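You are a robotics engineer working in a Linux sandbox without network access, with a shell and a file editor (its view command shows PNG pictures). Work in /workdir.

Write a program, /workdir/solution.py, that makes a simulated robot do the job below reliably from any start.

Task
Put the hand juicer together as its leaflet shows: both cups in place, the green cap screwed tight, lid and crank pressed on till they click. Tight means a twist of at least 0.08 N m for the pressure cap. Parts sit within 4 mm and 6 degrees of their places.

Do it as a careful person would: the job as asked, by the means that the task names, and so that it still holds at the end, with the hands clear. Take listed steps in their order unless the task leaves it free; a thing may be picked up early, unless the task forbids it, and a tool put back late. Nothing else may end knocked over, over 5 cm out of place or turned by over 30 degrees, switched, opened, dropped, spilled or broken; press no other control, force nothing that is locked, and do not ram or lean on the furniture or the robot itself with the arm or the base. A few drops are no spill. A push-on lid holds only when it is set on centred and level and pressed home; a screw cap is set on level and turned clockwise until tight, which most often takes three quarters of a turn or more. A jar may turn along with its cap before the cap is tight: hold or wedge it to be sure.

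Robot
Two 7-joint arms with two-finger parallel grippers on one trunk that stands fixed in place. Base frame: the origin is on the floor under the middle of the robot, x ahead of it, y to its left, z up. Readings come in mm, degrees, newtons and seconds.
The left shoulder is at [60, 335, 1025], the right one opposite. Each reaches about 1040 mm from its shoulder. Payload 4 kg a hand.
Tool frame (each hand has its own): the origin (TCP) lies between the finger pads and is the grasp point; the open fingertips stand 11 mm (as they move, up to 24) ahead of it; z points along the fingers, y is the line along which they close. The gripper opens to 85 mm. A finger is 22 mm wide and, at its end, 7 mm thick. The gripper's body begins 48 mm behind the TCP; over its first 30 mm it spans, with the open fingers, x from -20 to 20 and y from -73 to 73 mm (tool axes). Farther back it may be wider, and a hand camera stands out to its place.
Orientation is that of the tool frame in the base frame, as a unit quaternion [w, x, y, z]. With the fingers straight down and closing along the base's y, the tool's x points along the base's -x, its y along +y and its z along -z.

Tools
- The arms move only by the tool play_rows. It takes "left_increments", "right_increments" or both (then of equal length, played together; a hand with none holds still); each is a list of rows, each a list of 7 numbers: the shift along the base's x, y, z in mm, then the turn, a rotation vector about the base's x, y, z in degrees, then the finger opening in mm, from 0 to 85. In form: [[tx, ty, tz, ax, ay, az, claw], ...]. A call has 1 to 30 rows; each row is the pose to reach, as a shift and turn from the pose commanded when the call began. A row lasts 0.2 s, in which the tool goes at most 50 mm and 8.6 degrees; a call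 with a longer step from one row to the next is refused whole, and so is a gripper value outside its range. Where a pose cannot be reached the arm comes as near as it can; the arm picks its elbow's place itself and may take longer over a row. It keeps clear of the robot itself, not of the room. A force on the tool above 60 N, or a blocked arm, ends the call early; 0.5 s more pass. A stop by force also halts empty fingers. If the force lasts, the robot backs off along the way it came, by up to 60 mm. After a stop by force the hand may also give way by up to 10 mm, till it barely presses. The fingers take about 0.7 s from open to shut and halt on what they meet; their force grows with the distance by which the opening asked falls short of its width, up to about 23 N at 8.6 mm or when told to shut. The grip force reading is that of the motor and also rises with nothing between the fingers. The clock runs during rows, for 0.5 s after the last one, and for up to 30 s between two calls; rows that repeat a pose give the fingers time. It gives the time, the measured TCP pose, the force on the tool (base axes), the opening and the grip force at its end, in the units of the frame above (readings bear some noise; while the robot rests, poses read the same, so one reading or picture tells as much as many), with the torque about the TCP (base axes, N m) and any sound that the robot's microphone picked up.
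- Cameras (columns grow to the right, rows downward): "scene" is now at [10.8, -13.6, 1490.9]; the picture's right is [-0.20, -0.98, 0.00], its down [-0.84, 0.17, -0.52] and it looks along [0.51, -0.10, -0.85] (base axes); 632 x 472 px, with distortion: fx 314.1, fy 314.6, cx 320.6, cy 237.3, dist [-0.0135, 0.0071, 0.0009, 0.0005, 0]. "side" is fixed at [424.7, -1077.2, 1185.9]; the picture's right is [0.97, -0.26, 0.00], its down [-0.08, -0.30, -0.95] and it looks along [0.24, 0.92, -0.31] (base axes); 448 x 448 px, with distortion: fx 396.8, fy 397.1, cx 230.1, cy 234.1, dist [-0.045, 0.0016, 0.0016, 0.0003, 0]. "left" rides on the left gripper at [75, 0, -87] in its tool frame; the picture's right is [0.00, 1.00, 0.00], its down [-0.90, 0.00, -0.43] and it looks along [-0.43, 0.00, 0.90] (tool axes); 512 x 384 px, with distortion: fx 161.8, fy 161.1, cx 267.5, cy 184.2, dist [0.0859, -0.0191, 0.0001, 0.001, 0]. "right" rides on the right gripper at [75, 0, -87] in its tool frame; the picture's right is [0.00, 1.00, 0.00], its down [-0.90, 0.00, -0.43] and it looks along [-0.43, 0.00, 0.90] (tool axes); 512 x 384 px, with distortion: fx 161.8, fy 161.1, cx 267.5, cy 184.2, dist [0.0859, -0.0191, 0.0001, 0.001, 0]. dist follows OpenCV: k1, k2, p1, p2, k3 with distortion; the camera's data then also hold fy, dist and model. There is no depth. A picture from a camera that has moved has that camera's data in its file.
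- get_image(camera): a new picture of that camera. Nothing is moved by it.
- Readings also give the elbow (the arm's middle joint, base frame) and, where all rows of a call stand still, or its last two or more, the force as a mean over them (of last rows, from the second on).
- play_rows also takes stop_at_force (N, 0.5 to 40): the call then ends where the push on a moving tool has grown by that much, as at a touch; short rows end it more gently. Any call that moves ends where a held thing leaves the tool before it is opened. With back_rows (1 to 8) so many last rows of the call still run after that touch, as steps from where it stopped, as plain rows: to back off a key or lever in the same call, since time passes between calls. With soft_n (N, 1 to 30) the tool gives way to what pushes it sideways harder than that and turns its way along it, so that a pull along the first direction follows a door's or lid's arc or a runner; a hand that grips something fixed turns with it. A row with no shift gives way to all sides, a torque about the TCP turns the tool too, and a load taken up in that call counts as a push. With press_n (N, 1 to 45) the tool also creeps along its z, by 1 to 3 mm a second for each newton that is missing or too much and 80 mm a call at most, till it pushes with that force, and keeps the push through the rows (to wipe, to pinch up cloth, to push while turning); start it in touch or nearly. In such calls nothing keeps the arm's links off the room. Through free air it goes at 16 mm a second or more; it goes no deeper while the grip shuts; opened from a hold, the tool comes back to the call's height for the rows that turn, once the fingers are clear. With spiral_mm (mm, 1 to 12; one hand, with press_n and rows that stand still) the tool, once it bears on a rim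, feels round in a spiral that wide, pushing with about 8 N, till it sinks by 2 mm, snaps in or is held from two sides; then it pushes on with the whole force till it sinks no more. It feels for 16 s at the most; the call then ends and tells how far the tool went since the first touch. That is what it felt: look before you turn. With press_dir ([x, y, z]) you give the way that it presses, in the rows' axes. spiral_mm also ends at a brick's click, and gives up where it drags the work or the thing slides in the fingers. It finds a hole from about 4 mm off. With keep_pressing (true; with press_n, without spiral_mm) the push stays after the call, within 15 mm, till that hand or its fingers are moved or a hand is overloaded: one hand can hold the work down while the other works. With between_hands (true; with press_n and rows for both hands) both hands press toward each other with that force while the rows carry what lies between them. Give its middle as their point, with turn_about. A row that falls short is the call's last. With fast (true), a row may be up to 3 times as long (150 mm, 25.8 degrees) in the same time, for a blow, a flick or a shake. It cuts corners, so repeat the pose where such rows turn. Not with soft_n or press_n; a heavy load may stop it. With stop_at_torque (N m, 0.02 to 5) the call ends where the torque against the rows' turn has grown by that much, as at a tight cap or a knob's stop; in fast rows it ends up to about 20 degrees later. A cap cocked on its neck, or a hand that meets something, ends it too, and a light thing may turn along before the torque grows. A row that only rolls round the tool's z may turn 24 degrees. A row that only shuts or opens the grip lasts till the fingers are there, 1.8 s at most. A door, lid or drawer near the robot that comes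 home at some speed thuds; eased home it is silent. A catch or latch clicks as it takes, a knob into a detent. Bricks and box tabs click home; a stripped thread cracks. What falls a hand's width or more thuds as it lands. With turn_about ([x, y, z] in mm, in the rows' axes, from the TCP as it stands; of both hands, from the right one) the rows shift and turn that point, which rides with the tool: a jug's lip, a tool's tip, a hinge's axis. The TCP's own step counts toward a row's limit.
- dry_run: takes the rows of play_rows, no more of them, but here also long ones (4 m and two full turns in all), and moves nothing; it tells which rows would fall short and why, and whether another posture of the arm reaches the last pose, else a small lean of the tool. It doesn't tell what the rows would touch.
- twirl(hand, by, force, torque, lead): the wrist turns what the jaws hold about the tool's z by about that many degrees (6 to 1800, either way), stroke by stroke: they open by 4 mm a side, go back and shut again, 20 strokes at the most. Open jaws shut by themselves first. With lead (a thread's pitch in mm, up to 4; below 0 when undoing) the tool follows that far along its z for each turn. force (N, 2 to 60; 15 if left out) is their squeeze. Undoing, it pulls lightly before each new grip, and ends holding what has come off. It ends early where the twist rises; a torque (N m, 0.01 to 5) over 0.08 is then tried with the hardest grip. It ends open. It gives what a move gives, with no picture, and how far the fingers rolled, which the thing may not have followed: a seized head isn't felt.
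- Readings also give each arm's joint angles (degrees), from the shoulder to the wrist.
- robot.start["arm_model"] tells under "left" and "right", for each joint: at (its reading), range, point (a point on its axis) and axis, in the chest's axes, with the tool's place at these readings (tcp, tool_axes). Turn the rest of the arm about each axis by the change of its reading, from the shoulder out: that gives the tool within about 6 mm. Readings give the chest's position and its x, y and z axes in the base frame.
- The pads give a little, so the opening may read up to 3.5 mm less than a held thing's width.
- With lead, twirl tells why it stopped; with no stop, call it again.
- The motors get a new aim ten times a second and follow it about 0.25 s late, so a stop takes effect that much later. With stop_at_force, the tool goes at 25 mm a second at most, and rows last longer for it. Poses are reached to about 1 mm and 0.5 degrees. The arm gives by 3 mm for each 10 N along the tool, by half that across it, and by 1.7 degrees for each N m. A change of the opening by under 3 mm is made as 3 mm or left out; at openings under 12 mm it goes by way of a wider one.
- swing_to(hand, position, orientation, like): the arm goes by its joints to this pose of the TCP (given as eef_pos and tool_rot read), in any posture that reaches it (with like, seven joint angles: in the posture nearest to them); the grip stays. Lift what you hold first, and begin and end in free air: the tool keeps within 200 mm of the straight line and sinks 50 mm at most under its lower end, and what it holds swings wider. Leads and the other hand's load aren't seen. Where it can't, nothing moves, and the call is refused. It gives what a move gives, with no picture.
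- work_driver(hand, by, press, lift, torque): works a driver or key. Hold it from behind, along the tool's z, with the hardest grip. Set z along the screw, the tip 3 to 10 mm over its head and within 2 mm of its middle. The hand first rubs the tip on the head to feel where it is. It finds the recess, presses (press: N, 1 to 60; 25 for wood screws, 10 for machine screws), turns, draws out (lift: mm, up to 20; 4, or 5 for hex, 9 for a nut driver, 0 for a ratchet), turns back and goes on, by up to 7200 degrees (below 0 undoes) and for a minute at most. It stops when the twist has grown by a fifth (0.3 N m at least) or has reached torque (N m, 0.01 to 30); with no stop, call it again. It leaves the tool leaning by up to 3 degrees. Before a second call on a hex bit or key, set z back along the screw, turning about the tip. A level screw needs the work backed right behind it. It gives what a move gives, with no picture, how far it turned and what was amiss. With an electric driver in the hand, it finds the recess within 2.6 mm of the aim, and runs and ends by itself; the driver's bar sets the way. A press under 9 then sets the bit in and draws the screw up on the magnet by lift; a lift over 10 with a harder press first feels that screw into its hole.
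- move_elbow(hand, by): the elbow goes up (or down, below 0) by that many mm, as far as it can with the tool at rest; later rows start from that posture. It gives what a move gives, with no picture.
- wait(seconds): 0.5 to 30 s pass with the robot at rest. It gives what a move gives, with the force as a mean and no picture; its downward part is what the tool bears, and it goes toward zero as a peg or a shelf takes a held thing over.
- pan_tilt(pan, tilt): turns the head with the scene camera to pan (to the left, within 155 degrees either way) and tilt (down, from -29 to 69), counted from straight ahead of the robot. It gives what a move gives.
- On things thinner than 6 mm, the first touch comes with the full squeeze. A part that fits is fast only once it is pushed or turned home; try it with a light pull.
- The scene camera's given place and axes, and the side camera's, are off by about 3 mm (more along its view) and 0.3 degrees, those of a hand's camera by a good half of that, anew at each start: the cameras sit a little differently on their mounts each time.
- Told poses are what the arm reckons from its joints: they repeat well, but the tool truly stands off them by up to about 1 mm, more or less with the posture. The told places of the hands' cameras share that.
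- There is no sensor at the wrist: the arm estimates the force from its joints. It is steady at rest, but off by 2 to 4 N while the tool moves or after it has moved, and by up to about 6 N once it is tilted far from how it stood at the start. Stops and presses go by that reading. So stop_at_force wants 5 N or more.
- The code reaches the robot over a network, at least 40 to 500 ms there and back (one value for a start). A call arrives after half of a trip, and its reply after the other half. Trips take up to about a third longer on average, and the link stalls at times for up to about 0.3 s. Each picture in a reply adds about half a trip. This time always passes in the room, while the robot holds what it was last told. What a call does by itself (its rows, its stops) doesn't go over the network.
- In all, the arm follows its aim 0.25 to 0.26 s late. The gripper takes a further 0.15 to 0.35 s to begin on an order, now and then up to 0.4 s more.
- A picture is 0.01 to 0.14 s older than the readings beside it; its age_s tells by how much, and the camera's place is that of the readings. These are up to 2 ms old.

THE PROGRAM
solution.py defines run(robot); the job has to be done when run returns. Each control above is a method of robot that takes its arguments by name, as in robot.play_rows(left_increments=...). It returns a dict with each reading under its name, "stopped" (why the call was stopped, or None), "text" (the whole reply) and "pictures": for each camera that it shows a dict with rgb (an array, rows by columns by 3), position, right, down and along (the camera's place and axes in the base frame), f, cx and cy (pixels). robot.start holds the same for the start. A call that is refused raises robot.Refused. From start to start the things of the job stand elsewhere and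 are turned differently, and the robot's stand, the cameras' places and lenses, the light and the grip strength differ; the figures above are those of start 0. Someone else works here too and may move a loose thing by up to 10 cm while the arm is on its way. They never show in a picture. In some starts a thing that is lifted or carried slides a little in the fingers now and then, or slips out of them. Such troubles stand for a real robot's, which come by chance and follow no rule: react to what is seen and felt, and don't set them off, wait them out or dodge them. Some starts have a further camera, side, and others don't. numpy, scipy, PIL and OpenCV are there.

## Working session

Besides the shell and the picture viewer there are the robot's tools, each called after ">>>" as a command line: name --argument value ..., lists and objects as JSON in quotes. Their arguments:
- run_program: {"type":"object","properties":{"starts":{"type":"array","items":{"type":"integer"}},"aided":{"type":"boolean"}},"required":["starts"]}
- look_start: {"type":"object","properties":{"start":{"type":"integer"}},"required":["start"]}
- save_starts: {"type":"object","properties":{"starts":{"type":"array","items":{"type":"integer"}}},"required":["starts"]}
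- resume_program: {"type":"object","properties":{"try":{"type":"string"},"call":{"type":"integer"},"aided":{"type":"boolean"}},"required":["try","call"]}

Start 0 reads:
time: 0.0
left_eef_pos: [528.1, 128.4, 1023.2]
left_tool_rot: [0.0, 0.0, 1.0, 0.0]
left_ft_force: [0.0, 0.0, 0.0]
left_moment: [0.0, 0.0, 0.0]
left_opening: 85.1
left_gripper_force: 0.1
left_joint angles: [3.3, 33.1, -36.1, 71.7, 19.0, 81.1, 142.2]
left_elbow: [286.0, 324.0, 1379.0]
right_eef_pos: [395.0, -234.9, 1108.3]
right_tool_rot: [0.001, -0.001, 1.0, 0.0]
right_ft_force: [0.0, 0.0, 0.0]
right_moment: [0.0, 0.0, 0.0]
right_opening: 85.1
right_gripper_force: 0.1
right_joint angles: [-43.2, 17.3, -77.8, 88.6, 17.0, 87.6, 145.4]
right_elbow: [140.3, -418.8, 1427.9]
chest position: [0.0, 0.1, 1024.8]
chest axes: [[1.0, 0.0004, 0.0], [-0.0004, 1.0, 0.0], [0.0, 0.0, 1.0]]
head pan, tilt: [-11.5, 58.7]
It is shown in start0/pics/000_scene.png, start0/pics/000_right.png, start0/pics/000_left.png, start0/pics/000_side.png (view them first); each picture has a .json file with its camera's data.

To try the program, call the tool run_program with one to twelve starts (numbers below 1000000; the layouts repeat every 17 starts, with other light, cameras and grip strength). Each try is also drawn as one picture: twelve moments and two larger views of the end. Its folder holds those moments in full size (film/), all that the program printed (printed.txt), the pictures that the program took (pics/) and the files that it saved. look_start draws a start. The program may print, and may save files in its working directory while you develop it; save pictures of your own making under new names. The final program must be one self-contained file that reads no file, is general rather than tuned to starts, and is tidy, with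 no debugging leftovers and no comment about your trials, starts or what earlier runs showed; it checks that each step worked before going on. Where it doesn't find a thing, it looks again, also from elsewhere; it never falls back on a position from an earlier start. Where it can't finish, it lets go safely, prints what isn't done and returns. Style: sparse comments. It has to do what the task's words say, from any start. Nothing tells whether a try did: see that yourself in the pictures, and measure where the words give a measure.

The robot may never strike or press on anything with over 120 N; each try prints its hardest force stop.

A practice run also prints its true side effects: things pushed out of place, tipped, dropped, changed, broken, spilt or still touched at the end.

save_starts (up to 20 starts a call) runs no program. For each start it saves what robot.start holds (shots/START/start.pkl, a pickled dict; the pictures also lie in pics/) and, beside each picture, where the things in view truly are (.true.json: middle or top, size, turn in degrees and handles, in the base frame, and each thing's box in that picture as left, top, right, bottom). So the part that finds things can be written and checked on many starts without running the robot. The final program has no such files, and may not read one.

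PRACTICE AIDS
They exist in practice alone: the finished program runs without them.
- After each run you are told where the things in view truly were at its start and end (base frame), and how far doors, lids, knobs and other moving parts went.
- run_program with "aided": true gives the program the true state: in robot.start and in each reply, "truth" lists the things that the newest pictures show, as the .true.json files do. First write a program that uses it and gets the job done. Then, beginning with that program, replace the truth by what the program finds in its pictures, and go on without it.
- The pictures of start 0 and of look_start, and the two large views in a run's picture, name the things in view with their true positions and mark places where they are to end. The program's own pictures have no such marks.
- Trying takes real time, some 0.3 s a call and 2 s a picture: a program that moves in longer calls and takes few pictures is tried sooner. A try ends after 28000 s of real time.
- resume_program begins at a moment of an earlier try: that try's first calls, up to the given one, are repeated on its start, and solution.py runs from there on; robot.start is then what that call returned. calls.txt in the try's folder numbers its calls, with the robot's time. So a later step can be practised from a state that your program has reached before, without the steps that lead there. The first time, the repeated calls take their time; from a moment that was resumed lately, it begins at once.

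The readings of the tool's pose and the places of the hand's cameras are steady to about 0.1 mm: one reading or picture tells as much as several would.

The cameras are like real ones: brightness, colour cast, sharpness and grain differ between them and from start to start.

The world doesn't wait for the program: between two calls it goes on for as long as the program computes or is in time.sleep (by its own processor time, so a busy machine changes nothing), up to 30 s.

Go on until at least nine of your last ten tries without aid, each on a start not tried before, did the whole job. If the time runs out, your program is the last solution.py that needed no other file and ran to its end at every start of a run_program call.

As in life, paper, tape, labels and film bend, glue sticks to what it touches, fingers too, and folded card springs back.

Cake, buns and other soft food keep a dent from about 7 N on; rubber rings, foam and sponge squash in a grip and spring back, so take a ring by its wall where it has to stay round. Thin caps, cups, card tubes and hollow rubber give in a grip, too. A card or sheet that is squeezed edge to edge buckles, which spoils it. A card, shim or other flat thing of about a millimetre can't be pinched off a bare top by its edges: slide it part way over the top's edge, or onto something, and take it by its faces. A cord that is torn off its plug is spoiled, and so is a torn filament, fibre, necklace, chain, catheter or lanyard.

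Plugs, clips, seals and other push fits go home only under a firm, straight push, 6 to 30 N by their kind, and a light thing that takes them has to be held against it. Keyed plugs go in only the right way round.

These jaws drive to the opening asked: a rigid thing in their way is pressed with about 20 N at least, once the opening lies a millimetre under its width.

```bash
cd /workdir; ls -laR . | head -60; nproc; free -g; python3 -c "import cv2, numpy, scipy; print(cv2.__version__, numpy.__version__, scipy.__version__)"
```

```text
.:
total 16
drwxr-xr-x  4 agent agent 4096 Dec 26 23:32 .
drwxr-xr-x 22 root  root  4096 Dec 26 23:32 ..
drwxr-xr-x  2 agent agent 4096 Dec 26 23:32 pics
drwxr-xr-x  3 agent agent 4096 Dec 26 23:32 start0

./pics:
total 8
drwxr-xr-x 2 agent agent 4096 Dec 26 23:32 .
drwxr-xr-x 4 agent agent 4096 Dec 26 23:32 ..

./start0:
total 12
drwxr-xr-x 3 agent agent 4096 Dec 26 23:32 .
drwxr-xr-x 4 agent agent 4096 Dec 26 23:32 ..
drwxr-xr-x 2 agent agent 4096 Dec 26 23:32 pics

./start0/pics:
total 1256
drwxr-xr-x 2 agent agent   4096 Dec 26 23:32 .
drwxr-xr-x 3 agent agent   4096 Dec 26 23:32 ..
-rw-r--r-- 1 agent agent    267 Jan  1  1970 000_left.json
-rw-r--r-- 1 agent agent 277432 Jan  1  1970 000_left.png
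-rw-r--r-- 1 agent agent    270 Jan  1  1970 000_right.json
-rw-r--r-- 1 agent agent 294918 Jan  1  1970 000_right.png
-rw-r--r-- 1 agent agent    274 Jan  1  1970 000_scene.json
-rw-r--r-- 1 agent agent 367987 Jan  1  1970 000_scene.png
-rw-r--r-- 1 agent agent    274 Jan  1  1970 000_side.json
-rw-r--r-- 1 agent agent 311814 Jan  1  1970 000_side.png
2
               total        used        free      shared  buff/cache   available
Mem:               3           0           3           0           0           3
Swap:              0           0           0
4.12.0 2.3.5 1.16.1
```

View /workdir/start0/pics/000_scene.png

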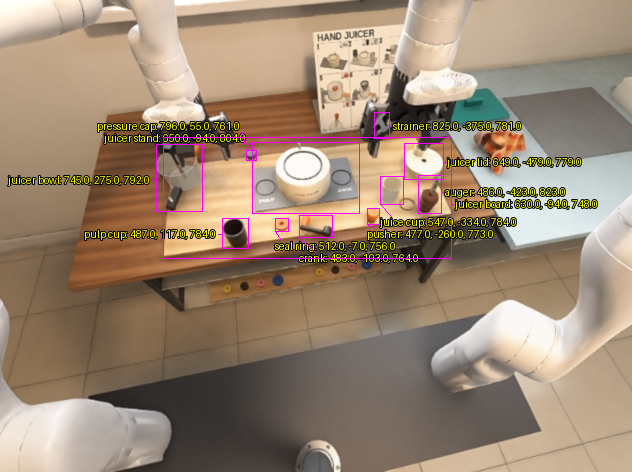

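View /workdir/start0/pics/000_right.png

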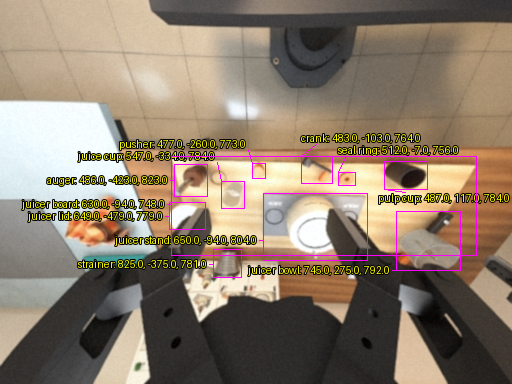

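View /workdir/start0/pics/000_left.png

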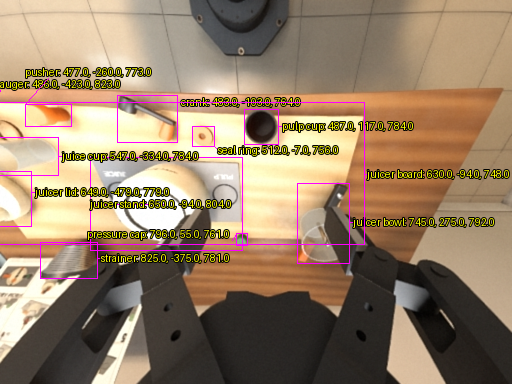

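View /workdir/start0/pics/000_side.png

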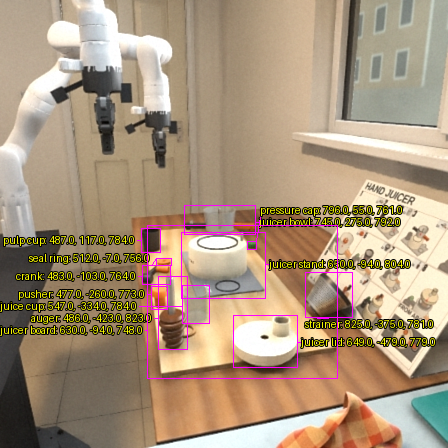

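>>> save_starts --starts '[0,1,2,3,4,5,6,7,8,9,10,11,12,13,14,15,16]'

```text
shots/0: start.pkl, pics/000_scene.true.json, pics/000_right.true.json, pics/000_left.true.json, pics/000_side.true.json
shots/1: start.pkl, pics/000_scene.true.json, pics/000_right.true.json, pics/000_left.true.json, pics/000_side.true.json
shots/2: start.pkl, pics/000_scene.true.json, pics/000_right.true.json, pics/000_left.true.json, pics/000_side.true.json
shots/3: start.pkl, pics/000_scene.true.json, pics/000_right.true.json, pics/000_left.true.json, pics/000_side.true.json
shots/4: start.pkl, pics/000_scene.true.json, pics/000_right.true.json, pics/000_left.true.json, pics/000_side.true.json
shots/5: start.pkl, pics/000_scene.true.json, pics/000_right.true.json, pics/000_left.true.json, pics/000_side.true.json
shots/6: start.pkl, pics/000_scene.true.json, pics/000_right.true.json, pics/000_left.true.json, pics/000_side.true.json
shots/7: start.pkl, pics/000_scene.true.json, pics/000_right.true.json, pics/000_left.true.json, pics/000_side.true.json
shots/8: start.pkl, pics/000_scene.true.json, pics/000_right.true.json, pics/000_left.true.json, pics/000_side.true.json
shots/9: start.pkl, pics/000_scene.true.json, pics/000_right.true.json, pics/000_left.true.json, pics/000_side.true.json
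shots/10: start.pkl, pics/000_scene.true.json, pics/000_right.true.json, pics/000_left.true.json, pics/000_side.true.json
shots/11: start.pkl, pics/000_scene.true.json, pics/000_right.true.json, pics/000_left.true.json, pics/000_side.true.json
shots/12: start.pkl, pics/000_scene.true.json, pics/000_right.true.json, pics/000_left.true.json, pics/000_side.true.json
shots/13: start.pkl, pics/000_scene.true.json, pics/000_right.true.json, pics/000_left.true.json, pics/000_side.true.json
shots/14: start.pkl, pics/000_scene.true.json, pics/000_right.true.json, pics/000_left.true.json, pics/000_side.true.json
shots/15: start.pkl, pics/000_scene.true.json, pics/000_right.true.json, pics/000_left.true.json, pics/000_side.true.json
shots/16: start.pkl, pics/000_scene.true.json, pics/000_right.true.json, pics/000_left.true.json, pics/000_side.true.json
```

```bash
cd /workdir; cat start0/pics/*.json; echo; ls -R shots | head -40
```

```text
{"position": [453.5, 128.1, 1110.0], "right": [-0.0002, 1.0, -0.0001], "down": [0.9024, 0.0002, 0.431], "along": [0.4311, 0.0, -0.9024], "f": 161.8, "cx": 267.5, "cy": 184.2, "fy": 161.1, "dist": [0.0859, -0.0191, 0.0001, 0.001, 0], "model": "radial", "age_s": 0.035}{"position": [320.8, -234.7, 1194.8], "right": [-0.0017, 1.0, 0.0002], "down": [0.9014, 0.0014, 0.4331], "along": [0.433, 0.0009, -0.9014], "f": 161.8, "cx": 267.5, "cy": 184.2, "fy": 161.1, "dist": [0.0859, -0.0191, 0.0001, 0.001, 0], "model": "radial", "age_s": 0.027}{"position": [10.8, -13.6, 1490.9], "right": [-0.1997, -0.9798, 0.0], "down": [-0.8373, 0.1707, -0.5194], "along": [0.5089, -0.1038, -0.8545], "f": 314.1, "cx": 320.6, "cy": 237.3, "fy": 314.6, "dist": [-0.0135, 0.0071, 0.0009, 0.0005, 0], "model": "radial", "age_s": 0.029}{"position": [424.7, -1077.2, 1185.9], "right":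 [0.9665, -0.2567, 0.0], "down": [-0.0795, -0.2992, -0.9509], "along": [0.2441, 0.919, -0.3096], "f": 396.8, "cx": 230.1, "cy": 234.1, "fy": 397.1, "dist": [-0.045, 0.0016, 0.0016, 0.0003, 0], "model": "radial", "age_s": 0.049}
shots:
0
1
10
11
12
13
14
15
16
2
3
4
5
6
7
8
9

shots/0:
pics
start.pkl

shots/0/pics:
000_left.json
000_left.png
000_left.true.json
000_right.json
000_right.png
000_right.true.json
000_scene.json
000_scene.png
000_scene.true.json
000_side.json
000_side.png
000_side.true.json

shots/1:
pics
start.pkl
```

```bash
cd /workdir; python3 -c "
import json,pickle
d=json.load(open('shots/0/pics/000_scene.true.json'))
print(json.dumps(d,indent=None))
s=pickle.load(open('shots/0/start.pkl','rb'))
for k,v in s.items():
    if k=='pictures':
        for c,p in v.items(): print(c,{a:(b if a!='rgb' else b.shape) for a,b in p.items()})
    else: print(k,':',v)
"
```

```text
{"time_s": 0.0, "things": [{"name": "juicer stand", "centre": [650.0, -94.0, 804.0], "size": [310.0, 170.0, 104.0], "yaw": -91.0, "tilt": 0, "foot_top_z": [752.0, 856.0], "box": [252, 142, 359, 213]}, {"name": "juice cup", "centre": [547.0, -334.0, 784.0], "size": [57.0, 57.0, 64.0], "yaw": -165.0, "tilt": 0, "foot_top_z": [752.0, 816.0], "box": [380, 176, 403, 204]}, {"name": "juicer bowl", "centre": [745.0, 275.0, 792.0], "size": [256.0, 135.0, 80.0], "yaw": -17.0, "tilt": 0, "foot_top_z": [752.0, 832.0], "box": [156, 144, 202, 211]}, {"name": "seal ring", "centre": [512.0, -7.0, 756.0], "size": [40.0, 40.0, 9.0], "yaw": -4.0, "tilt": 0, "foot_top_z": [752.0, 761.0], "box": [275, 218, 288, 231]}, {"name": "auger", "centre": [486.0, -423.0, 823.0], "size": [55.0, 55.0, 142.0], "yaw": -156.0, "tilt": 0, "foot_top_z": [752.0, 894.0], "box": [418, 175, 441, 213]}, {"name": "strainer", "centre":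 [825.0, -375.0, 781.0], "size": [92.0, 92.0, 72.0], "yaw": 2.0, "tilt": 51, "foot_top_z": [721.0, 841.0], "box": [374, 112, 389, 138]}, {"name": "pulp cup", "centre": [487.0, 117.0, 784.0], "size": [57.0, 57.0, 64.0], "yaw": -12.0, "tilt": 0, "foot_top_z": [752.0, 816.0], "box": [222, 218, 248, 248]}, {"name": "pusher", "centre": [477.0, -260.0, 773.0], "size": [34.0, 33.0, 43.0], "yaw": 78.0, "tilt": 0, "foot_top_z": [752.0, 795.0], "box": [367, 208, 379, 224]}, {"name": "juicer lid", "centre": [649.0, -479.0, 779.0], "size": [118.0, 118.0, 54.0], "yaw": -80.0, "tilt": 0, "foot_top_z": [752.0, 806.0], "box": [404, 143, 443, 179]}, {"name": "crank", "centre": [483.0, -103.0, 764.0], "size": [27.0, 93.0, 42.0], "yaw": 121.0, "tilt": 85, "foot_top_z": [747.0, 781.0], "box": [299, 215, 332, 237]}, {"name": "pressure cap", "centre": [796.0, 55.0, 761.0], "size": [30.0, 29.0, 18.0], "yaw": 175.0, "tilt": 0, "foot_top_z": [752.0, 770.0], "box": [246, 150, 256, 160]}, {"name": "juicer board", "centre": [630.0, -94.0, 748.0], "size": [820.0, 330.0, 17.0], "yaw": -91.0, "tilt": 0, "foot_top_z": [740.0, 757.0], "box": [163, 137, 451, 258]}]}
stopped : None
text : time: 0.0
left_eef_pos: [528.1, 128.4, 1023.2]
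left_tool_rot: [0.0, 0.0, 1.0, 0.0]
left_ft_force: [0.0, 0.0, 0.0]
left_moment: [0.0, 0.0, 0.0]
left_opening: 85.1
left_gripper_force: 0.1
left_joint angles: [3.3, 33.1, -36.1, 71.7, 19.0, 81.1, 142.2]
left_elbow: [286.0, 324.0, 1379.0]
right_eef_pos: [395.0, -234.9, 1108.3]
right_tool_rot: [0.001, -0.001, 1.0, 0.0]
right_ft_force: [0.0, 0.0, 0.0]
right_moment: [0.0, 0.0, 0.0]
right_opening: 85.1
right_gripper_force: 0.1
right_joint angles: [-43.2, 17.3, -77.8, 88.6, 17.0, 87.6, 145.4]
right_elbow: [140.3, -418.8, 1427.9]
chest position: [0.0, 0.1, 1024.8]
chest axes: [[1.0, 0.0004, 0.0], [-0.0004, 1.0, 0.0], [0.0, 0.0, 1.0]]
head pan, tilt: [-11.5, 58.7]
time : 0.0
left_eef_pos : [528.1, 128.4, 1023.2]
left_tool_rot : [0.0, 0.0, 1.0, 0.0]
left_ft_force : [0.0, 0.0, 0.0]
left_moment : [0.0, 0.0, 0.0]
left_opening : 85.1
left_gripper_force : 0.1
left_joint angles : [3.3, 33.1, -36.1, 71.7, 19.0, 81.1, 142.2]
left_elbow : [286.0, 324.0, 1379.0]
right_eef_pos : [395.0, -234.9, 1108.3]
right_tool_rot : [0.001, -0.001, 1.0, 0.0]
right_ft_force : [0.0, 0.0, 0.0]
right_moment : [0.0, 0.0, 0.0]
right_opening : 85.1
right_gripper_force : 0.1
right_joint angles : [-43.2, 17.3, -77.8, 88.6, 17.0, 87.6, 145.4]
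right_elbow : [140.3, -418.8, 1427.9]
chest position : [0.0, 0.1, 1024.8]
chest axes : [[1.0, 0.0004, 0.0], [-0.0004, 1.0, 0.0], [0.0, 0.0, 1.0]]
head pan, tilt : [-11.5, 58.7]
scene {'position': array([  10.8,  -13.6, 1490.9]), 'right': array([-0.1997, -0.9798,  0.    ]), 'down': array([-0.8373,  0.1707, -0.5194]), 'along': array([ 0.5089, -0.1038, -0.8545]), 'f': 314.1, 'cx': 320.6, 'cy': 237.3, 'fy': 314.6, 'dist': array([-0.0135,  0.0071,  0.0009,  0.0005,  0.    ]), 'model': 'radial', 'age_s': 0.029, 'rgb': (472, 632, 3)}
right {'position': array([ 320.8, -234.7, 1194.8]), 'right': array([-1.7e-03,  1.0e+00,  2.0e-04]), 'down': array([0.9014, 0.0014, 0.4331]), 'along': array([ 4.330e-01,  9.000e-04, -9.014e-01]), 'f': 161.8, 'cx': 267.5, 'cy': 184.2, 'fy': 161.1, 'dist': array([ 0.0859, -0.0191,  0.0001,  0.001 ,  0.    ]), 'model': 'radial', 'age_s': 0.027, 'rgb': (384, 512, 3)}
left {'position': array([ 453.5,  128.1, 1110. ]), 'right': array([-2.e-04,  1.e+00, -1.e-04]), 'down': array([9.024e-01, 2.000e-04, 4.310e-01]), 'along': array([ 0.4311,  0.    , -0.9024]), 'f': 161.8, 'cx': 267.5, 'cy': 184.2, 'fy': 161.1, 'dist': array([ 0.0859, -0.0191,  0.0001,  0.001 ,  0.    ]), 'model': 'radial', 'age_s': 0.035, 'rgb': (384, 512, 3)}
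side {'position': array([  424.7, -1077.2,  1185.9]), 'right': array([ 0.9665, -0.2567,  0.    ]), 'down': array([-0.0795, -0.2992, -0.9509]), 'along': array([ 0.2441,  0.919 , -0.3096]), 'f': 396.8, 'cx': 230.1, 'cy': 234.1, 'fy': 397.1, 'dist': array([-0.045 ,  0.0016,  0.0016,  0.0003,  0.    ]), 'model': 'radial', 'age_s': 0.049, 'rgb': (448, 448, 3)}
arm_model : {'left': {'at': [3.29, 33.06, -36.11, 71.71, 18.99, 81.07, 142.19], 'range': [[-175.0, 175.0], [-126.0, 126.0], [-175.0, 175.0], [2.0, 145.0], [-175.0, 175.0], [-117.0, 117.0], [-175.0, 175.0]], 'point': [[60.0, 330.0, -128.4], [60.3, 335.4, 0.0], [175.3, 335.1, 176.3], [286.4, 323.6, 354.7], [445.7, 192.5, 324.3], [528.2, 128.2, 307.9], [528.1, 128.0, 140.4]], 'axis': [[0.0, 0.0, -1.0], [0.0574, 0.9984, 0.0], [0.5446, -0.0313, 0.8381], [0.5395, 0.7782, -0.3215], [0.7806, -0.6054, -0.1554], [0.6128, 0.7902, -0.0001], [-0.0002, 0.0, -1.0]], 'slides': [False, False, False, False, False, False, False], 'tcp': [528.1, 128.0, -1.6], 'tool_axes': [[-1.0, -0.0003, 0.0002], [-0.0003, 1.0, 0.0], [-0.0002, 0.0, -1.0]]}, 'right': {'at': [-43.2, 17.3, -77.76, 88.59, 16.95, 87.63, 145.39], 'range': [[-175.0, 175.0], [-126.0, 126.0], [-175.0, 175.0], [2.0, 145.0], [-175.0, 175.0], [-117.0, 117.0], [-175.0, 175.0]], 'point': [[60.0, -330.0, -128.4], [56.3, -333.9, 0.0], [97.6, -381.4, 200.9], [139.8, -419.2, 403.6], [307.6, -295.6, 397.2], [394.5, -235.2, 393.0], [394.8, -235.0, 225.6]], 'axis': [[0.0, 0.0, 1.0], [0.6845, 0.729, 0.0], [-0.2168, 0.2036, -0.9548], [-0.5351, 0.7932, 0.2906], [-0.8216, -0.5687, 0.0395], [-0.5692, 0.8222, -0.0008], [-0.0019, -0.0004, 1.0]], 'slides': [False, False, False, False, False, False, False], 'tcp': [395.0, -234.9, 83.5], 'tool_axes': [[-1.0, -0.0014, -0.0019], [-0.0014, 1.0, 0.0004], [0.0019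, 0.0004, -1.0]]}}
```

```bash
cd /workdir; python3 -c "
from PIL import Image
ims=[Image.open(f'shots/{i}/pics/000_scene.png') for i in range(17)]
print([im.size for im in ims])
for k in range(3):
    W=Image.new('RGB',(640*3,480*2))
    for j,im in enumerate(ims[k*6:k*6+6]): W.paste(im,((j%3)*640,(j//3)*480))
    W.save(f'pics/m{k}.png')
"
```

```text
[(632, 472), (632, 472), (632, 472), (632, 472), (632, 472), (632, 472), (632, 472), (632, 472), (632, 472), (632, 472), (632, 472), (632, 472), (632, 472), (632, 472), (632, 472), (632, 472), (632, 472)]
```

View /workdir/pics/m0.png

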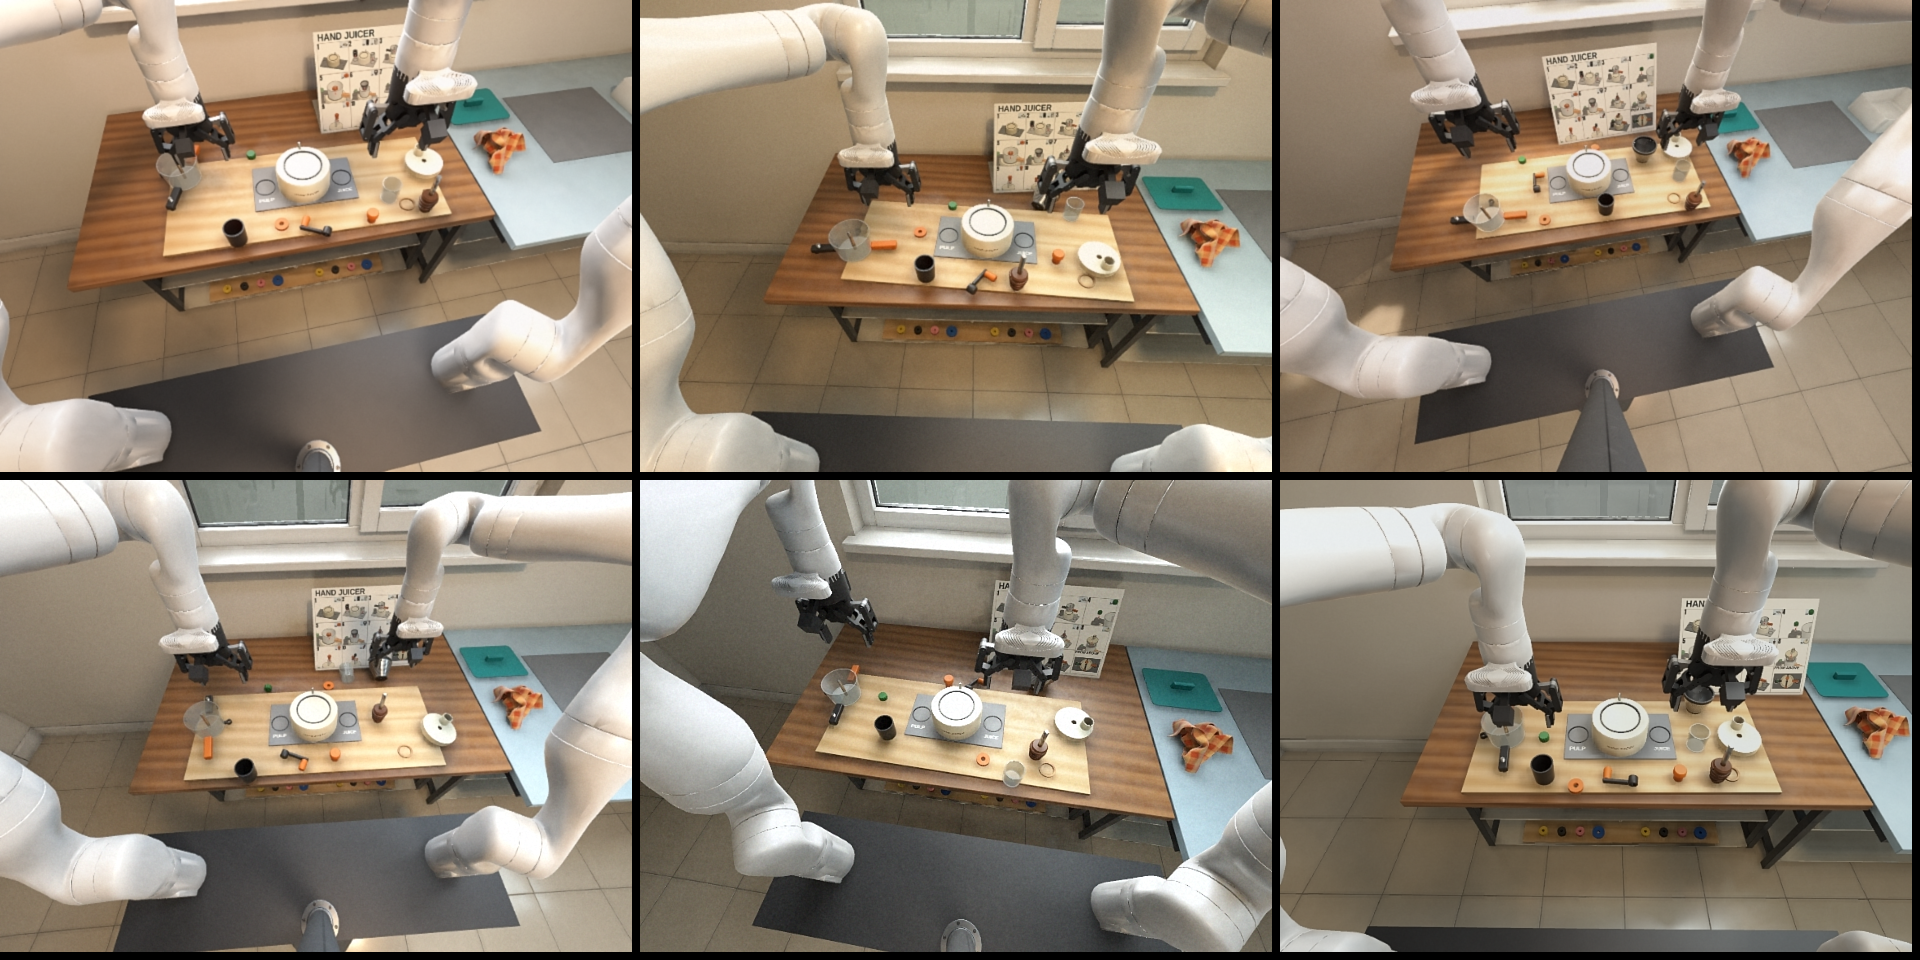

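```bash
cd /workdir; python3 -c "
import json,pickle,glob
import numpy as np
for i in range(17):
    T={}
    for f in glob.glob(f'shots/{i}/pics/*.true.json'):
        for t in json.load(open(f))['things']: T[t['name']]=t
    s=pickle.load(open(f'shots/{i}/start.pkl','rb'))
    print('==',i,s['left_eef_pos'],s['right_eef_pos'],s['head pan, tilt'],s['chest position'],list(s['pictures']))
    for n in sorted(T):
        t=T[n]; print('  ',n,[int(x) for x in t['centre']],[int(x) for x in t['size']],int(t['yaw']),t['tilt'],[int(x) for x in t['foot_top_z']], {k:v for k,v in t.items() if k not in ('name','centre','size','yaw','tilt','foot_top_z','box')} or '')
"
```

```text
== 0 [528.1, 128.4, 1023.2] [395.0, -234.9, 1108.3] [-11.5, 58.7] [0.0, 0.1, 1024.8] ['scene', 'right', 'left', 'side']
   auger [486, -423, 823] [55, 55, 142] -156 0 [752, 894] 
   crank [483, -103, 764] [27, 93, 42] 121 85 [747, 781] 
   juice cup [547, -334, 784] [57, 57, 64] -165 0 [752, 816] 
   juicer board [630, -94, 748] [820, 330, 17] -91 0 [740, 757] 
   juicer bowl [745, 275, 792] [256, 135, 80] -17 0 [752, 832] 
   juicer lid [649, -479, 779] [118, 118, 54] -80 0 [752, 806] 
   juicer stand [650, -94, 804] [310, 170, 104] -91 0 [752, 856] 
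   pressure cap [796, 55, 761] [30, 29, 18] 175 0 [752, 770] 
   pulp cup [487, 117, 784] [57, 57, 64] -12 0 [752, 816] 
   pusher [477, -260, 773] [34, 33, 43] 78 0 [752, 795] 
   seal ring [512, -7, 756] [40, 40, 9] -4 0 [752, 761] 
   strainer [825, -375, 781] [92, 92, 72] 2 51 [721, 841] 
== 1 [515.2, 174.0, 1045.5] [420.5, -186.5, 1128.2] [1.5, 49.2] [-0.0, -0.2, 1024.8] ['scene', 'right', 'left', 'side']
   auger [488, -138, 823] [55, 55, 142] -75 0 [752, 894] 
   crank [489, -42, 764] [27, 93, 42] 18 85 [747, 782] 
   juice cup [768, -346, 784] [57, 57, 64] 63 0 [752, 816] 
   juicer board [640, -58, 748] [820, 330, 17] -94 0 [740, 757] 
   juicer bowl [617, 344, 792] [256, 135, 80] -84 0 [752, 832] 
   juicer lid [580, -385, 779] [118, 118, 54] 107 0 [752, 806] 
   juicer stand [660, -59, 804] [310, 170, 104] -94 0 [752, 856] 
   pressure cap [800, 53, 761] [30, 29, 18] 60 0 [752, 770] 
   pulp cup [518, 116, 784] [57, 57, 64] 90 0 [752, 816] 
   pusher [579, -264, 773] [34, 33, 43] -136 0 [752, 795] 
   seal ring [679, 151, 756] [40, 40, 9] 122 0 [752, 761] 
   strainer [830, -259, 775] [92, 92, 72] 50 71 [713, 836] 
== 2 [435.1, 149.5, 1115.7] [454.5, -298.4, 1039.7] [-9.9, 63.2] [-0.0, 0.0, 1024.8] ['scene', 'right', 'left', 'side']
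   auger [431, -403, 823] [55, 55, 142] 48 0 [752, 894] 
   crank [631, 111, 765] [27, 93, 42] 48 86 [746, 783] 
   juice cup [570, -409, 784] [57, 57, 64] -82 0 [752, 816] 
   juicer board [597, -74, 748] [820, 330, 17] -91 0 [740, 757] 
   juicer bowl [517, 289, 792] [256, 135, 80] -94 0 [752, 832] 
   juicer lid [702, -438, 779] [118, 118, 54] -96 0 [752, 806] 
   juicer stand [617, -75, 804] [310, 170, 104] -91 0 [752, 856] 
   pressure cap [755, 171, 761] [30, 29, 18] -122 0 [752, 770] 
   pulp cup [474, -110, 784] [57, 57, 64] -90 0 [752, 816] 
   pusher [738, -117, 773] [34, 33, 43] 102 0 [752, 795] 
   seal ring [470, 104, 756] [40, 40, 9] -142 0 [752, 761] 
   strainer [687, -297, 788] [92, 92, 72] -91 0 [752, 824] 
== 3 [418.9, 190.1, 1070.7] [490.6, -233.5, 1022.7] [-3.1, 55.9] [-0.1, -0.1, 1024.9] ['scene', 'right', 'left', 'side']
   auger [492, -234, 823] [55, 55, 142] 161 0 [752, 894] 
   crank [349, 60, 765] [27, 93, 42] -64 86 [746, 783] 
   juice cup [708, -153, 767] [57, 57, 64] 105 88 [732, 801] 
   juicer board [474, -13, 748] [820, 330, 17] -90 0 [740, 757] 
   juicer bowl [498, 339, 792] [256, 135, 80] -170 0 [752, 832] 
   juicer leaflet [853, -239, 873] [420, 193, 265] -89 0 [740, 1005] 
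   juicer lid [430, -432, 778] [118, 118, 54] -132 13 [733, 822] 
   juicer stand [494, -13, 804] [310, 170, 104] -90 0 [752, 856] 
   pressure cap [661, 158, 755] [30, 29, 18] -93 90 [734, 775] 
   pulp cup [313, 196, 784] [57, 57, 64] -157 0 [752, 816] 
   pusher [353, -72, 773] [34, 33, 43] 121 0 [752, 795] 
   seal ring [665, -77, 744] [40, 40, 9] 115 0 [740, 749] 
   strainer [707, -286, 775] [92, 92, 72] -109 70 [701, 848] 
== 4 [442.7, 315.0, 1112.0] [374.1, -39.6, 1100.0] [7.7, 55.4] [0.1, 0.1, 1024.7] ['scene', 'right', 'left', 'side']
   auger [412, -158, 823] [55, 55, 142] 8 0 [752, 894] 
   crank [660, 47, 758] [27, 93, 42] -21 88 [734, 783] 
   juice cup [330, -91, 784] [57, 57, 64] 81 0 [752, 816] 
   juicer board [489, 94, 748] [820, 330, 17] -91 0 [740, 757] 
   juicer bowl [556, 502, 792] [256, 135, 80] 3 0 [752, 832] 
   juicer lid [536, -277, 779] [118, 118, 54] 162 0 [752, 806] 
   juicer stand [509, 94, 804] [310, 170, 104] -91 0 [752, 856] 
   pressure cap [563, 361, 761] [30, 29, 18] -47 0 [752, 770] 
   pulp cup [426, 302, 784] [57, 57, 64] -107 0 [752, 816] 
   pusher [651, 144, 773] [34, 33, 43] -59 0 [752, 795] 
   seal ring [377, -5, 756] [40, 40, 9] -1 0 [752, 761] 
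   strainer [704, -171, 775] [92, 92, 72] 57 70 [718, 831] 
== 5 [437.1, 145.9, 1047.7] [427.1, -169.6, 1102.6] [0.4, 47.2] [0.0, -0.2, 1024.8] ['scene', 'right', 'left', 'side']
   auger [500, -297, 823] [55, 55, 142] -70 0 [752, 894] 
   crank [499, -47, 765] [27, 93, 42] 131 86 [746, 783] 
   juice cup [610, -263, 784] [57, 57, 64] -141 0 [752, 816] 
   juicer board [624, -48, 748] [820, 330, 17] -90 0 [740, 757] 
   juicer bowl [639, 285, 792] [256, 135, 80] 6 0 [752, 832] 
   juicer lid [627, -386, 779] [118, 118, 54] -90 0 [752, 806] 
   juicer stand [644, -48, 804] [310, 170, 104] -90 0 [752, 856] 
   pressure cap [631, 168, 761] [30, 29, 18] 122 0 [752, 770] 
   pulp cup [502, 151, 784] [57, 57, 64] -90 0 [752, 816] 
   pusher [501, -198, 773] [34, 33, 43] -94 0 [752, 795] 
   seal ring [474, 68, 756] [40, 40, 9] 147 0 [752, 761] 
   strainer [757, -287, 788] [92, 92, 72] 6 0 [752, 824] 
== 6 [498.8, 322.9, 1059.3] [454.7, -69.3, 1064.3] [11.1, 58.3] [0.2, 0.0, 1024.8] ['scene', 'right', 'left', 'side']
   auger [344, -24, 823] [55, 55, 142] 147 0 [752, 894] 
   crank [355, 272, 765] [27, 93, 42] 41 86 [746, 783] 
   juice cup [472, -115, 784] [57, 57, 64] 4 0 [752, 816] 
   juicer board [494, 95, 748] [820, 330, 17] -88 0 [740, 757] 
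   juicer bowl [451, 479, 792] [256, 135, 80] 57 0 [752, 832] 
   juicer lid [487, -310, 779] [118, 118, 54] -83 0 [752, 806] 
   juicer stand [514, 96, 804] [310, 170, 104] -88 0 [752, 856] 
   pressure cap [531, 282, 761] [30, 29, 18] -10 0 [752, 770] 
   pulp cup [649, 330, 784] [57, 57, 64] -73 0 [752, 816] 
   pusher [376, -270, 773] [34, 33, 43] -78 0 [752, 795] 
   seal ring [320, 209, 754] [40, 40, 9] -156 32 [737, 772] 
   strainer [659, -141, 788] [92, 92, 72] -77 0 [752, 824] 
== 7 [453.3, 71.1, 1076.3] [457.7, -293.6, 1109.6] [-5.9, 54.3] [-0.2, -0.2, 1024.8] ['scene', 'right', 'left', 'side']
   auger [401, -424, 823] [55, 55, 142] 137 0 [752, 894] 
   crank [362, 67, 757] [27, 93, 42] -170 116 [736, 779] 
   juice cup [407, -256, 784] [57, 57, 64] -63 0 [752, 816] 
   juicer board [549, -113, 748] [820, 330, 17] -88 0 [740, 757] 
   juicer bowl [552, 279, 792] [256, 135, 80] -62 0 [752, 832] 
   juicer lid [553, -381, 779] [118, 118, 54] -2 0 [752, 806] 
   juicer stand [569, -112, 804] [310, 170, 104] -88 0 [752, 856] 
   pressure cap [709, -132, 761] [30, 29, 18] 116 0 [752, 770] 
   pulp cup [421, 83, 784] [57, 57, 64] -88 0 [752, 816] 
   pusher [463, -507, 773] [34, 33, 43] 160 0 [752, 795] 
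   seal ring [388, -24, 756] [40, 40, 9] 69 0 [752, 761] 
   strainer [702, -376, 788] [92, 92, 72] -113 0 [752, 824] 
== 8 [412.7, 203.7, 1128.1] [500.1, -213.1, 1054.8] [4.7, 52.9] [-0.2, 0.1, 1024.7] ['scene', 'right', 'left', 'side']
   auger [447, -369, 823] [55, 55, 142] 123 0 [752, 894] 
   crank [409, -50, 764] [27, 93, 42] 127 85 [747, 782] 
   juice cup [342, -253, 767] [57, 57, 64] -86 88 [726, 808] 
   juicer board [552, 28, 748] [820, 330, 17] -86 0 [740, 757] 
   juicer bowl [465, 365, 792] [256, 135, 80] 16 0 [752, 832] 
   juicer leaflet [874, -237, 873] [420, 193, 265] -94 0 [740, 1005] 
   juicer lid [642, -352, 779] [118, 118, 54] 151 0 [752, 806] 
   juicer stand [572, 29, 804] [310, 170, 104] -86 0 [752, 856] 
   pressure cap [607, 242, 761] [30, 29, 18] -10 0 [752, 770] 
   pulp cup [420, 220, 784] [57, 57, 64] -86 0 [752, 816] 
   pusher [693, 93, 773] [34, 33, 43] 169 0 [752, 795] 
   seal ring [425, 130, 756] [40, 40, 9] -86 0 [752, 761] 
   strainer [660, -186, 788] [92, 92, 72] -86 0 [752, 824] 
== 9 [437.0, 144.0, 1127.4] [490.3, -234.8, 1024.3] [-0.5, 51.6] [-0.2, -0.0, 1024.9] ['scene', 'right', 'left', 'side']
   auger [504, -386, 823] [55, 55, 142] 139 0 [752, 894] 
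   crank [448, -46, 773] [27, 93, 42] 0 0 [752, 794] 
   juice cup [485, -260, 784] [57, 57, 64] 165 0 [752, 816] 
   juicer board [568, -52, 748] [820, 330, 17] -90 0 [740, 757] 
   juicer bowl [590, 324, 792] [256, 135, 80] -89 0 [752, 832] 
   juicer lid [662, -416, 779] [118, 118, 54] 143 0 [752, 806] 
   juicer stand [588, -52, 804] [310, 170, 104] -90 0 [752, 856] 
   pressure cap [479, 315, 761] [30, 29, 18] 62 0 [752, 770] 
   pulp cup [428, 230, 784] [57, 57, 64] 58 0 [752, 816] 
   pusher [747, -182, 761] [34, 33, 43] 111 0 [740, 783] 
   seal ring [447, 94, 756] [40, 40, 9] -26 0 [752, 761] 
   strainer [664, -272, 788] [92, 92, 72] -90 0 [752, 824] 
== 10 [447.8, 106.5, 1108.0] [473.5, -265.1, 1073.9] [0.5, 54.8] [-0.1, -0.1, 1024.9] ['scene', 'right', 'left', 'side']
   auger [417, -390, 823] [55, 55, 142] -36 0 [752, 894] 
   crank [358, -13, 758] [27, 93, 42] -165 105 [736, 780] 
   juice cup [425, -219, 784] [57, 57, 64] -90 0 [752, 816] 
   juicer board [544, -19, 748] [820, 330, 17] -90 0 [740, 757] 
   juicer bowl [579, 374, 792] [256, 135, 80] 78 0 [752, 832] 
   juicer lid [591, -440, 777] [118, 118, 54] -90 12 [738, 816] 
   juicer stand [564, -19, 804] [310, 170, 104] -90 0 [752, 856] 
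   pressure cap [686, 42, 761] [30, 29, 18] 110 0 [752, 770] 
   pulp cup [389, 190, 784] [57, 57, 64] 114 0 [752, 816] 
   pusher [540, -215, 773] [34, 33, 43] -81 0 [752, 795] 
   seal ring [366, 103, 752] [40, 40, 9] -108 22 [738, 766] 
   strainer [707, -289, 788] [92, 92, 72] -7 0 [752, 824] 
== 11 [435.5, 147.9, 1054.3] [489.0, -237.8, 1024.9] [4.9, 54.8] [0.3, 0.0, 1025.0] ['scene', 'right', 'left', 'side']
   auger [446, -331, 823] [55, 55, 142] 109 0 [752, 894] 
   crank [353, -21, 765] [27, 93, 42] -152 80 [743, 787] 
   juice cup [513, -232, 784] [57, 57, 64] -41 0 [752, 816] 
   juicer board [496, -16, 748] [820, 330, 17] -87 0 [740, 757] 
   juicer bowl [507, 354, 792] [256, 135, 80] 31 0 [752, 832] 
   juicer leaflet [851, -337, 873] [420, 193, 265] -91 0 [740, 1005] 
   juicer lid [573, -361, 779] [118, 118, 54] -85 0 [752, 806] 
   juicer stand [516, -15, 804] [310, 170, 104] -87 0 [752, 856] 
   pressure cap [435, 168, 761] [30, 29, 18] 76 0 [752, 770] 
   pulp cup [364, 177, 784] [57, 57, 64] -87 0 [752, 816] 
   pusher [411, -200, 773] [34, 33, 43] 89 0 [752, 795] 
   seal ring [366, 105, 756] [40, 40, 9] 43 0 [752, 761] 
   strainer [733, 67, 775] [92, 92, 72] 89 70 [719, 831] 
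== 12 [416.4, 193.9, 1092.1] [400.8, -225.9, 1095.6] [3.6, 50.5] [0.0, 0.2, 1024.8] ['scene', 'right', 'left', 'side']
   auger [510, -300, 823] [55, 55, 142] -148 0 [752, 894] 
   crank [479, -76, 759] [27, 93, 42] -161 103 [735, 782] 
   juice cup [519, -185, 784] [57, 57, 64] -67 0 [752, 816] 
   juicer bowl [691, 390, 792] [256, 135, 80] -72 0 [752, 832] 
   juicer lid [691, -387, 779] [118, 118, 54] -43 0 [752, 806] 
   juicer stand [681, -8, 804] [310, 170, 104] -90 0 [752, 856] 
   pressure cap [803, -38, 761] [30, 29, 18] -14 0 [752, 770] 
   pulp cup [540, 191, 784] [57, 57, 64] -90 0 [752, 816] 
   pusher [668, 196, 773] [34, 33, 43] -76 0 [752, 795] 
   seal ring [498, 125, 756] [40, 40, 9] -3 0 [752, 761] 
   strainer [670, -229, 788] [92, 92, 72] 81 0 [752, 824] 
== 13 [527.4, 242.6, 1022.4] [494.5, -225.7, 1035.6] [0.6, 53.5] [0.0, 0.1, 1024.9] ['scene', 'right', 'left', 'side']
   auger [515, -58, 823] [55, 55, 142] -49 0 [752, 894] 
   crank [518, -174, 765] [27, 93, 42] -57 86 [746, 783] 
   juice cup [432, -235, 784] [57, 57, 64] 108 0 [752, 816] 
   juicer board [537, 5, 748] [820, 330, 17] -89 0 [740, 757] 
   juicer bowl [536, 362, 792] [256, 135, 80] -162 0 [752, 832] 
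   juicer lid [563, -435, 775] [118, 118, 54] -3 9 [738, 811] 
   juicer stand [665, -21, 804] [310, 170, 104] 92 0 [752, 856] 
   pressure cap [505, 228, 761] [30, 29, 18] -96 0 [752, 770] 
   pulp cup [582, 203, 784] [57, 57, 64] -46 0 [752, 816] 
   pusher [377, 183, 773] [34, 33, 43] 48 0 [752, 795] 
   seal ring [416, 113, 756] [40, 40, 9] -89 0 [752, 761] 
   strainer [629, -290, 788] [92, 92, 72] -3 0 [752, 824] 
== 14 [435.3, 145.6, 1064.0] [423.7, -179.5, 1083.2] [2.7, 51.6] [0.0, -0.1, 1024.8] ['scene', 'right', 'left', 'side']
   auger [477, -331, 823] [55, 55, 142] -176 0 [752, 894] 
   crank [460, 55, 763] [27, 93, 42] -162 90 [746, 780] 
   juice cup [494, -175, 784] [57, 57, 64] 10 0 [752, 816] 
   juicer board [599, 18, 748] [820, 330, 17] -87 0 [740, 757] 
   juicer bowl [527, 362, 792] [256, 135, 80] -156 0 [752, 832] 
   juicer lid [634, -389, 779] [118, 118, 54] 99 0 [752, 806] 
   juicer stand [619, 19, 804] [310, 170, 104] -87 0 [752, 856] 
   pressure cap [783, 66, 755] [30, 29, 18] -77 90 [740, 770] 
   pulp cup [817, 229, 767] [57, 57, 64] -83 88 [726, 808] 
   pusher [485, 110, 773] [34, 33, 43] 76 0 [752, 795] 
   seal ring [576, -183, 756] [40, 40, 9] 11 0 [752, 761] 
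   strainer [732, -237, 788] [92, 92, 72] 75 0 [752, 824] 
== 15 [487.9, 239.0, 1072.6] [515.0, -173.4, 1031.5] [5.0, 55.5] [0.0, -0.1, 1024.8] ['scene', 'right', 'left', 'side']
   auger [399, -191, 823] [55, 55, 142] 118 0 [752, 894] 
   crank [677, 3, 765] [27, 93, 42] 146 86 [746, 783] 
   juice cup [498, -201, 784] [57, 57, 64] 102 0 [752, 816] 
   juicer board [529, 11, 748] [820, 330, 17] -89 0 [740, 757] 
   juicer bowl [479, 340, 792] [256, 135, 80] -165 0 [752, 832] 
   juicer leaflet [910, -223, 873] [420, 193, 265] -89 0 [740, 1005] 
   juicer lid [504, -343, 779] [118, 118, 54] 144 0 [752, 806] 
   juicer stand [549, 12, 804] [310, 170, 104] -89 0 [752, 856] 
   pressure cap [380, 170, 761] [30, 29, 18] 88 0 [752, 770] 
   pulp cup [400, -3, 784] [57, 57, 64] 15 0 [752, 816] 
   pusher [401, -80, 773] [34, 33, 43] -98 0 [752, 795] 
   seal ring [505, 200, 756] [40, 40, 9] 94 0 [752, 761] 
   strainer [660, -307, 788] [92, 92, 72] -89 0 [752, 824] 
== 16 [468.3, 401.6, 1059.7] [370.7, -65.9, 1128.6] [13.6, 53.3] [-0.0, 0.1, 1024.8] ['scene', 'right', 'left', 'side']
   auger [552, -104, 823] [55, 55, 142] 15 0 [752, 894] 
   crank [549, 310, 765] [27, 93, 42] -142 86 [746, 783] 
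   juice cup [462, -47, 784] [57, 57, 64] 61 0 [752, 816] 
   juicer board [591, 114, 748] [820, 330, 17] -89 0 [740, 757] 
   juicer bowl [549, 506, 792] [256, 135, 80] -139 0 [752, 832] 
   juicer lid [615, -318, 776] [118, 118, 54] -175 10 [738, 813] 
   juicer stand [611, 114, 804] [310, 170, 104] -89 0 [752, 856] 
   pressure cap [733, 315, 761] [30, 29, 18] 154 0 [752, 770] 
   pulp cup [440, 313, 784] [57, 57, 64] -16 0 [752, 816] 
   pusher [470, -251, 773] [34, 33, 43] 36 0 [752, 795] 
   seal ring [463, 180, 756] [40, 40, 9] 65 0 [752, 761] 
   strainer [738, -138, 788] [92, 92, 72] -132 0 [752, 824] 
```

```bash
cd /workdir; cat > crop.py <<'E'
import json,glob,sys
from PIL import Image, ImageDraw
import numpy as np
def crop(i):
    im=Image.open(f'shots/{i}/pics/000_scene.png')
    T=json.load(open(f'shots/{i}/pics/000_scene.true.json'))['things']
    b=[t['box'] for t in T if t['name']=='juicer stand'][0]
    cx,cy=(b[0]+b[2])//2,(b[1]+b[3])//2
    c=im.crop((cx-200,cy-90,cx+200,cy+90)).resize((1000,450),Image.BICUBIC)
    ImageDraw.Draw(c).text((5,5),str(i),fill=(255,0,0),font_size=24)
    return c
for k,L in enumerate([[3,6,7,8,9,10],[11,12,13,14,15,16]]):
    W=Image.new('RGB',(2000,1350))
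    for j,i in enumerate(L): W.paste(crop(i),((j%2)*1000,(j//2)*450))
    W.save(f'pics/m{k}.png')
E
python3 crop.py
```

```text
(no output)
```

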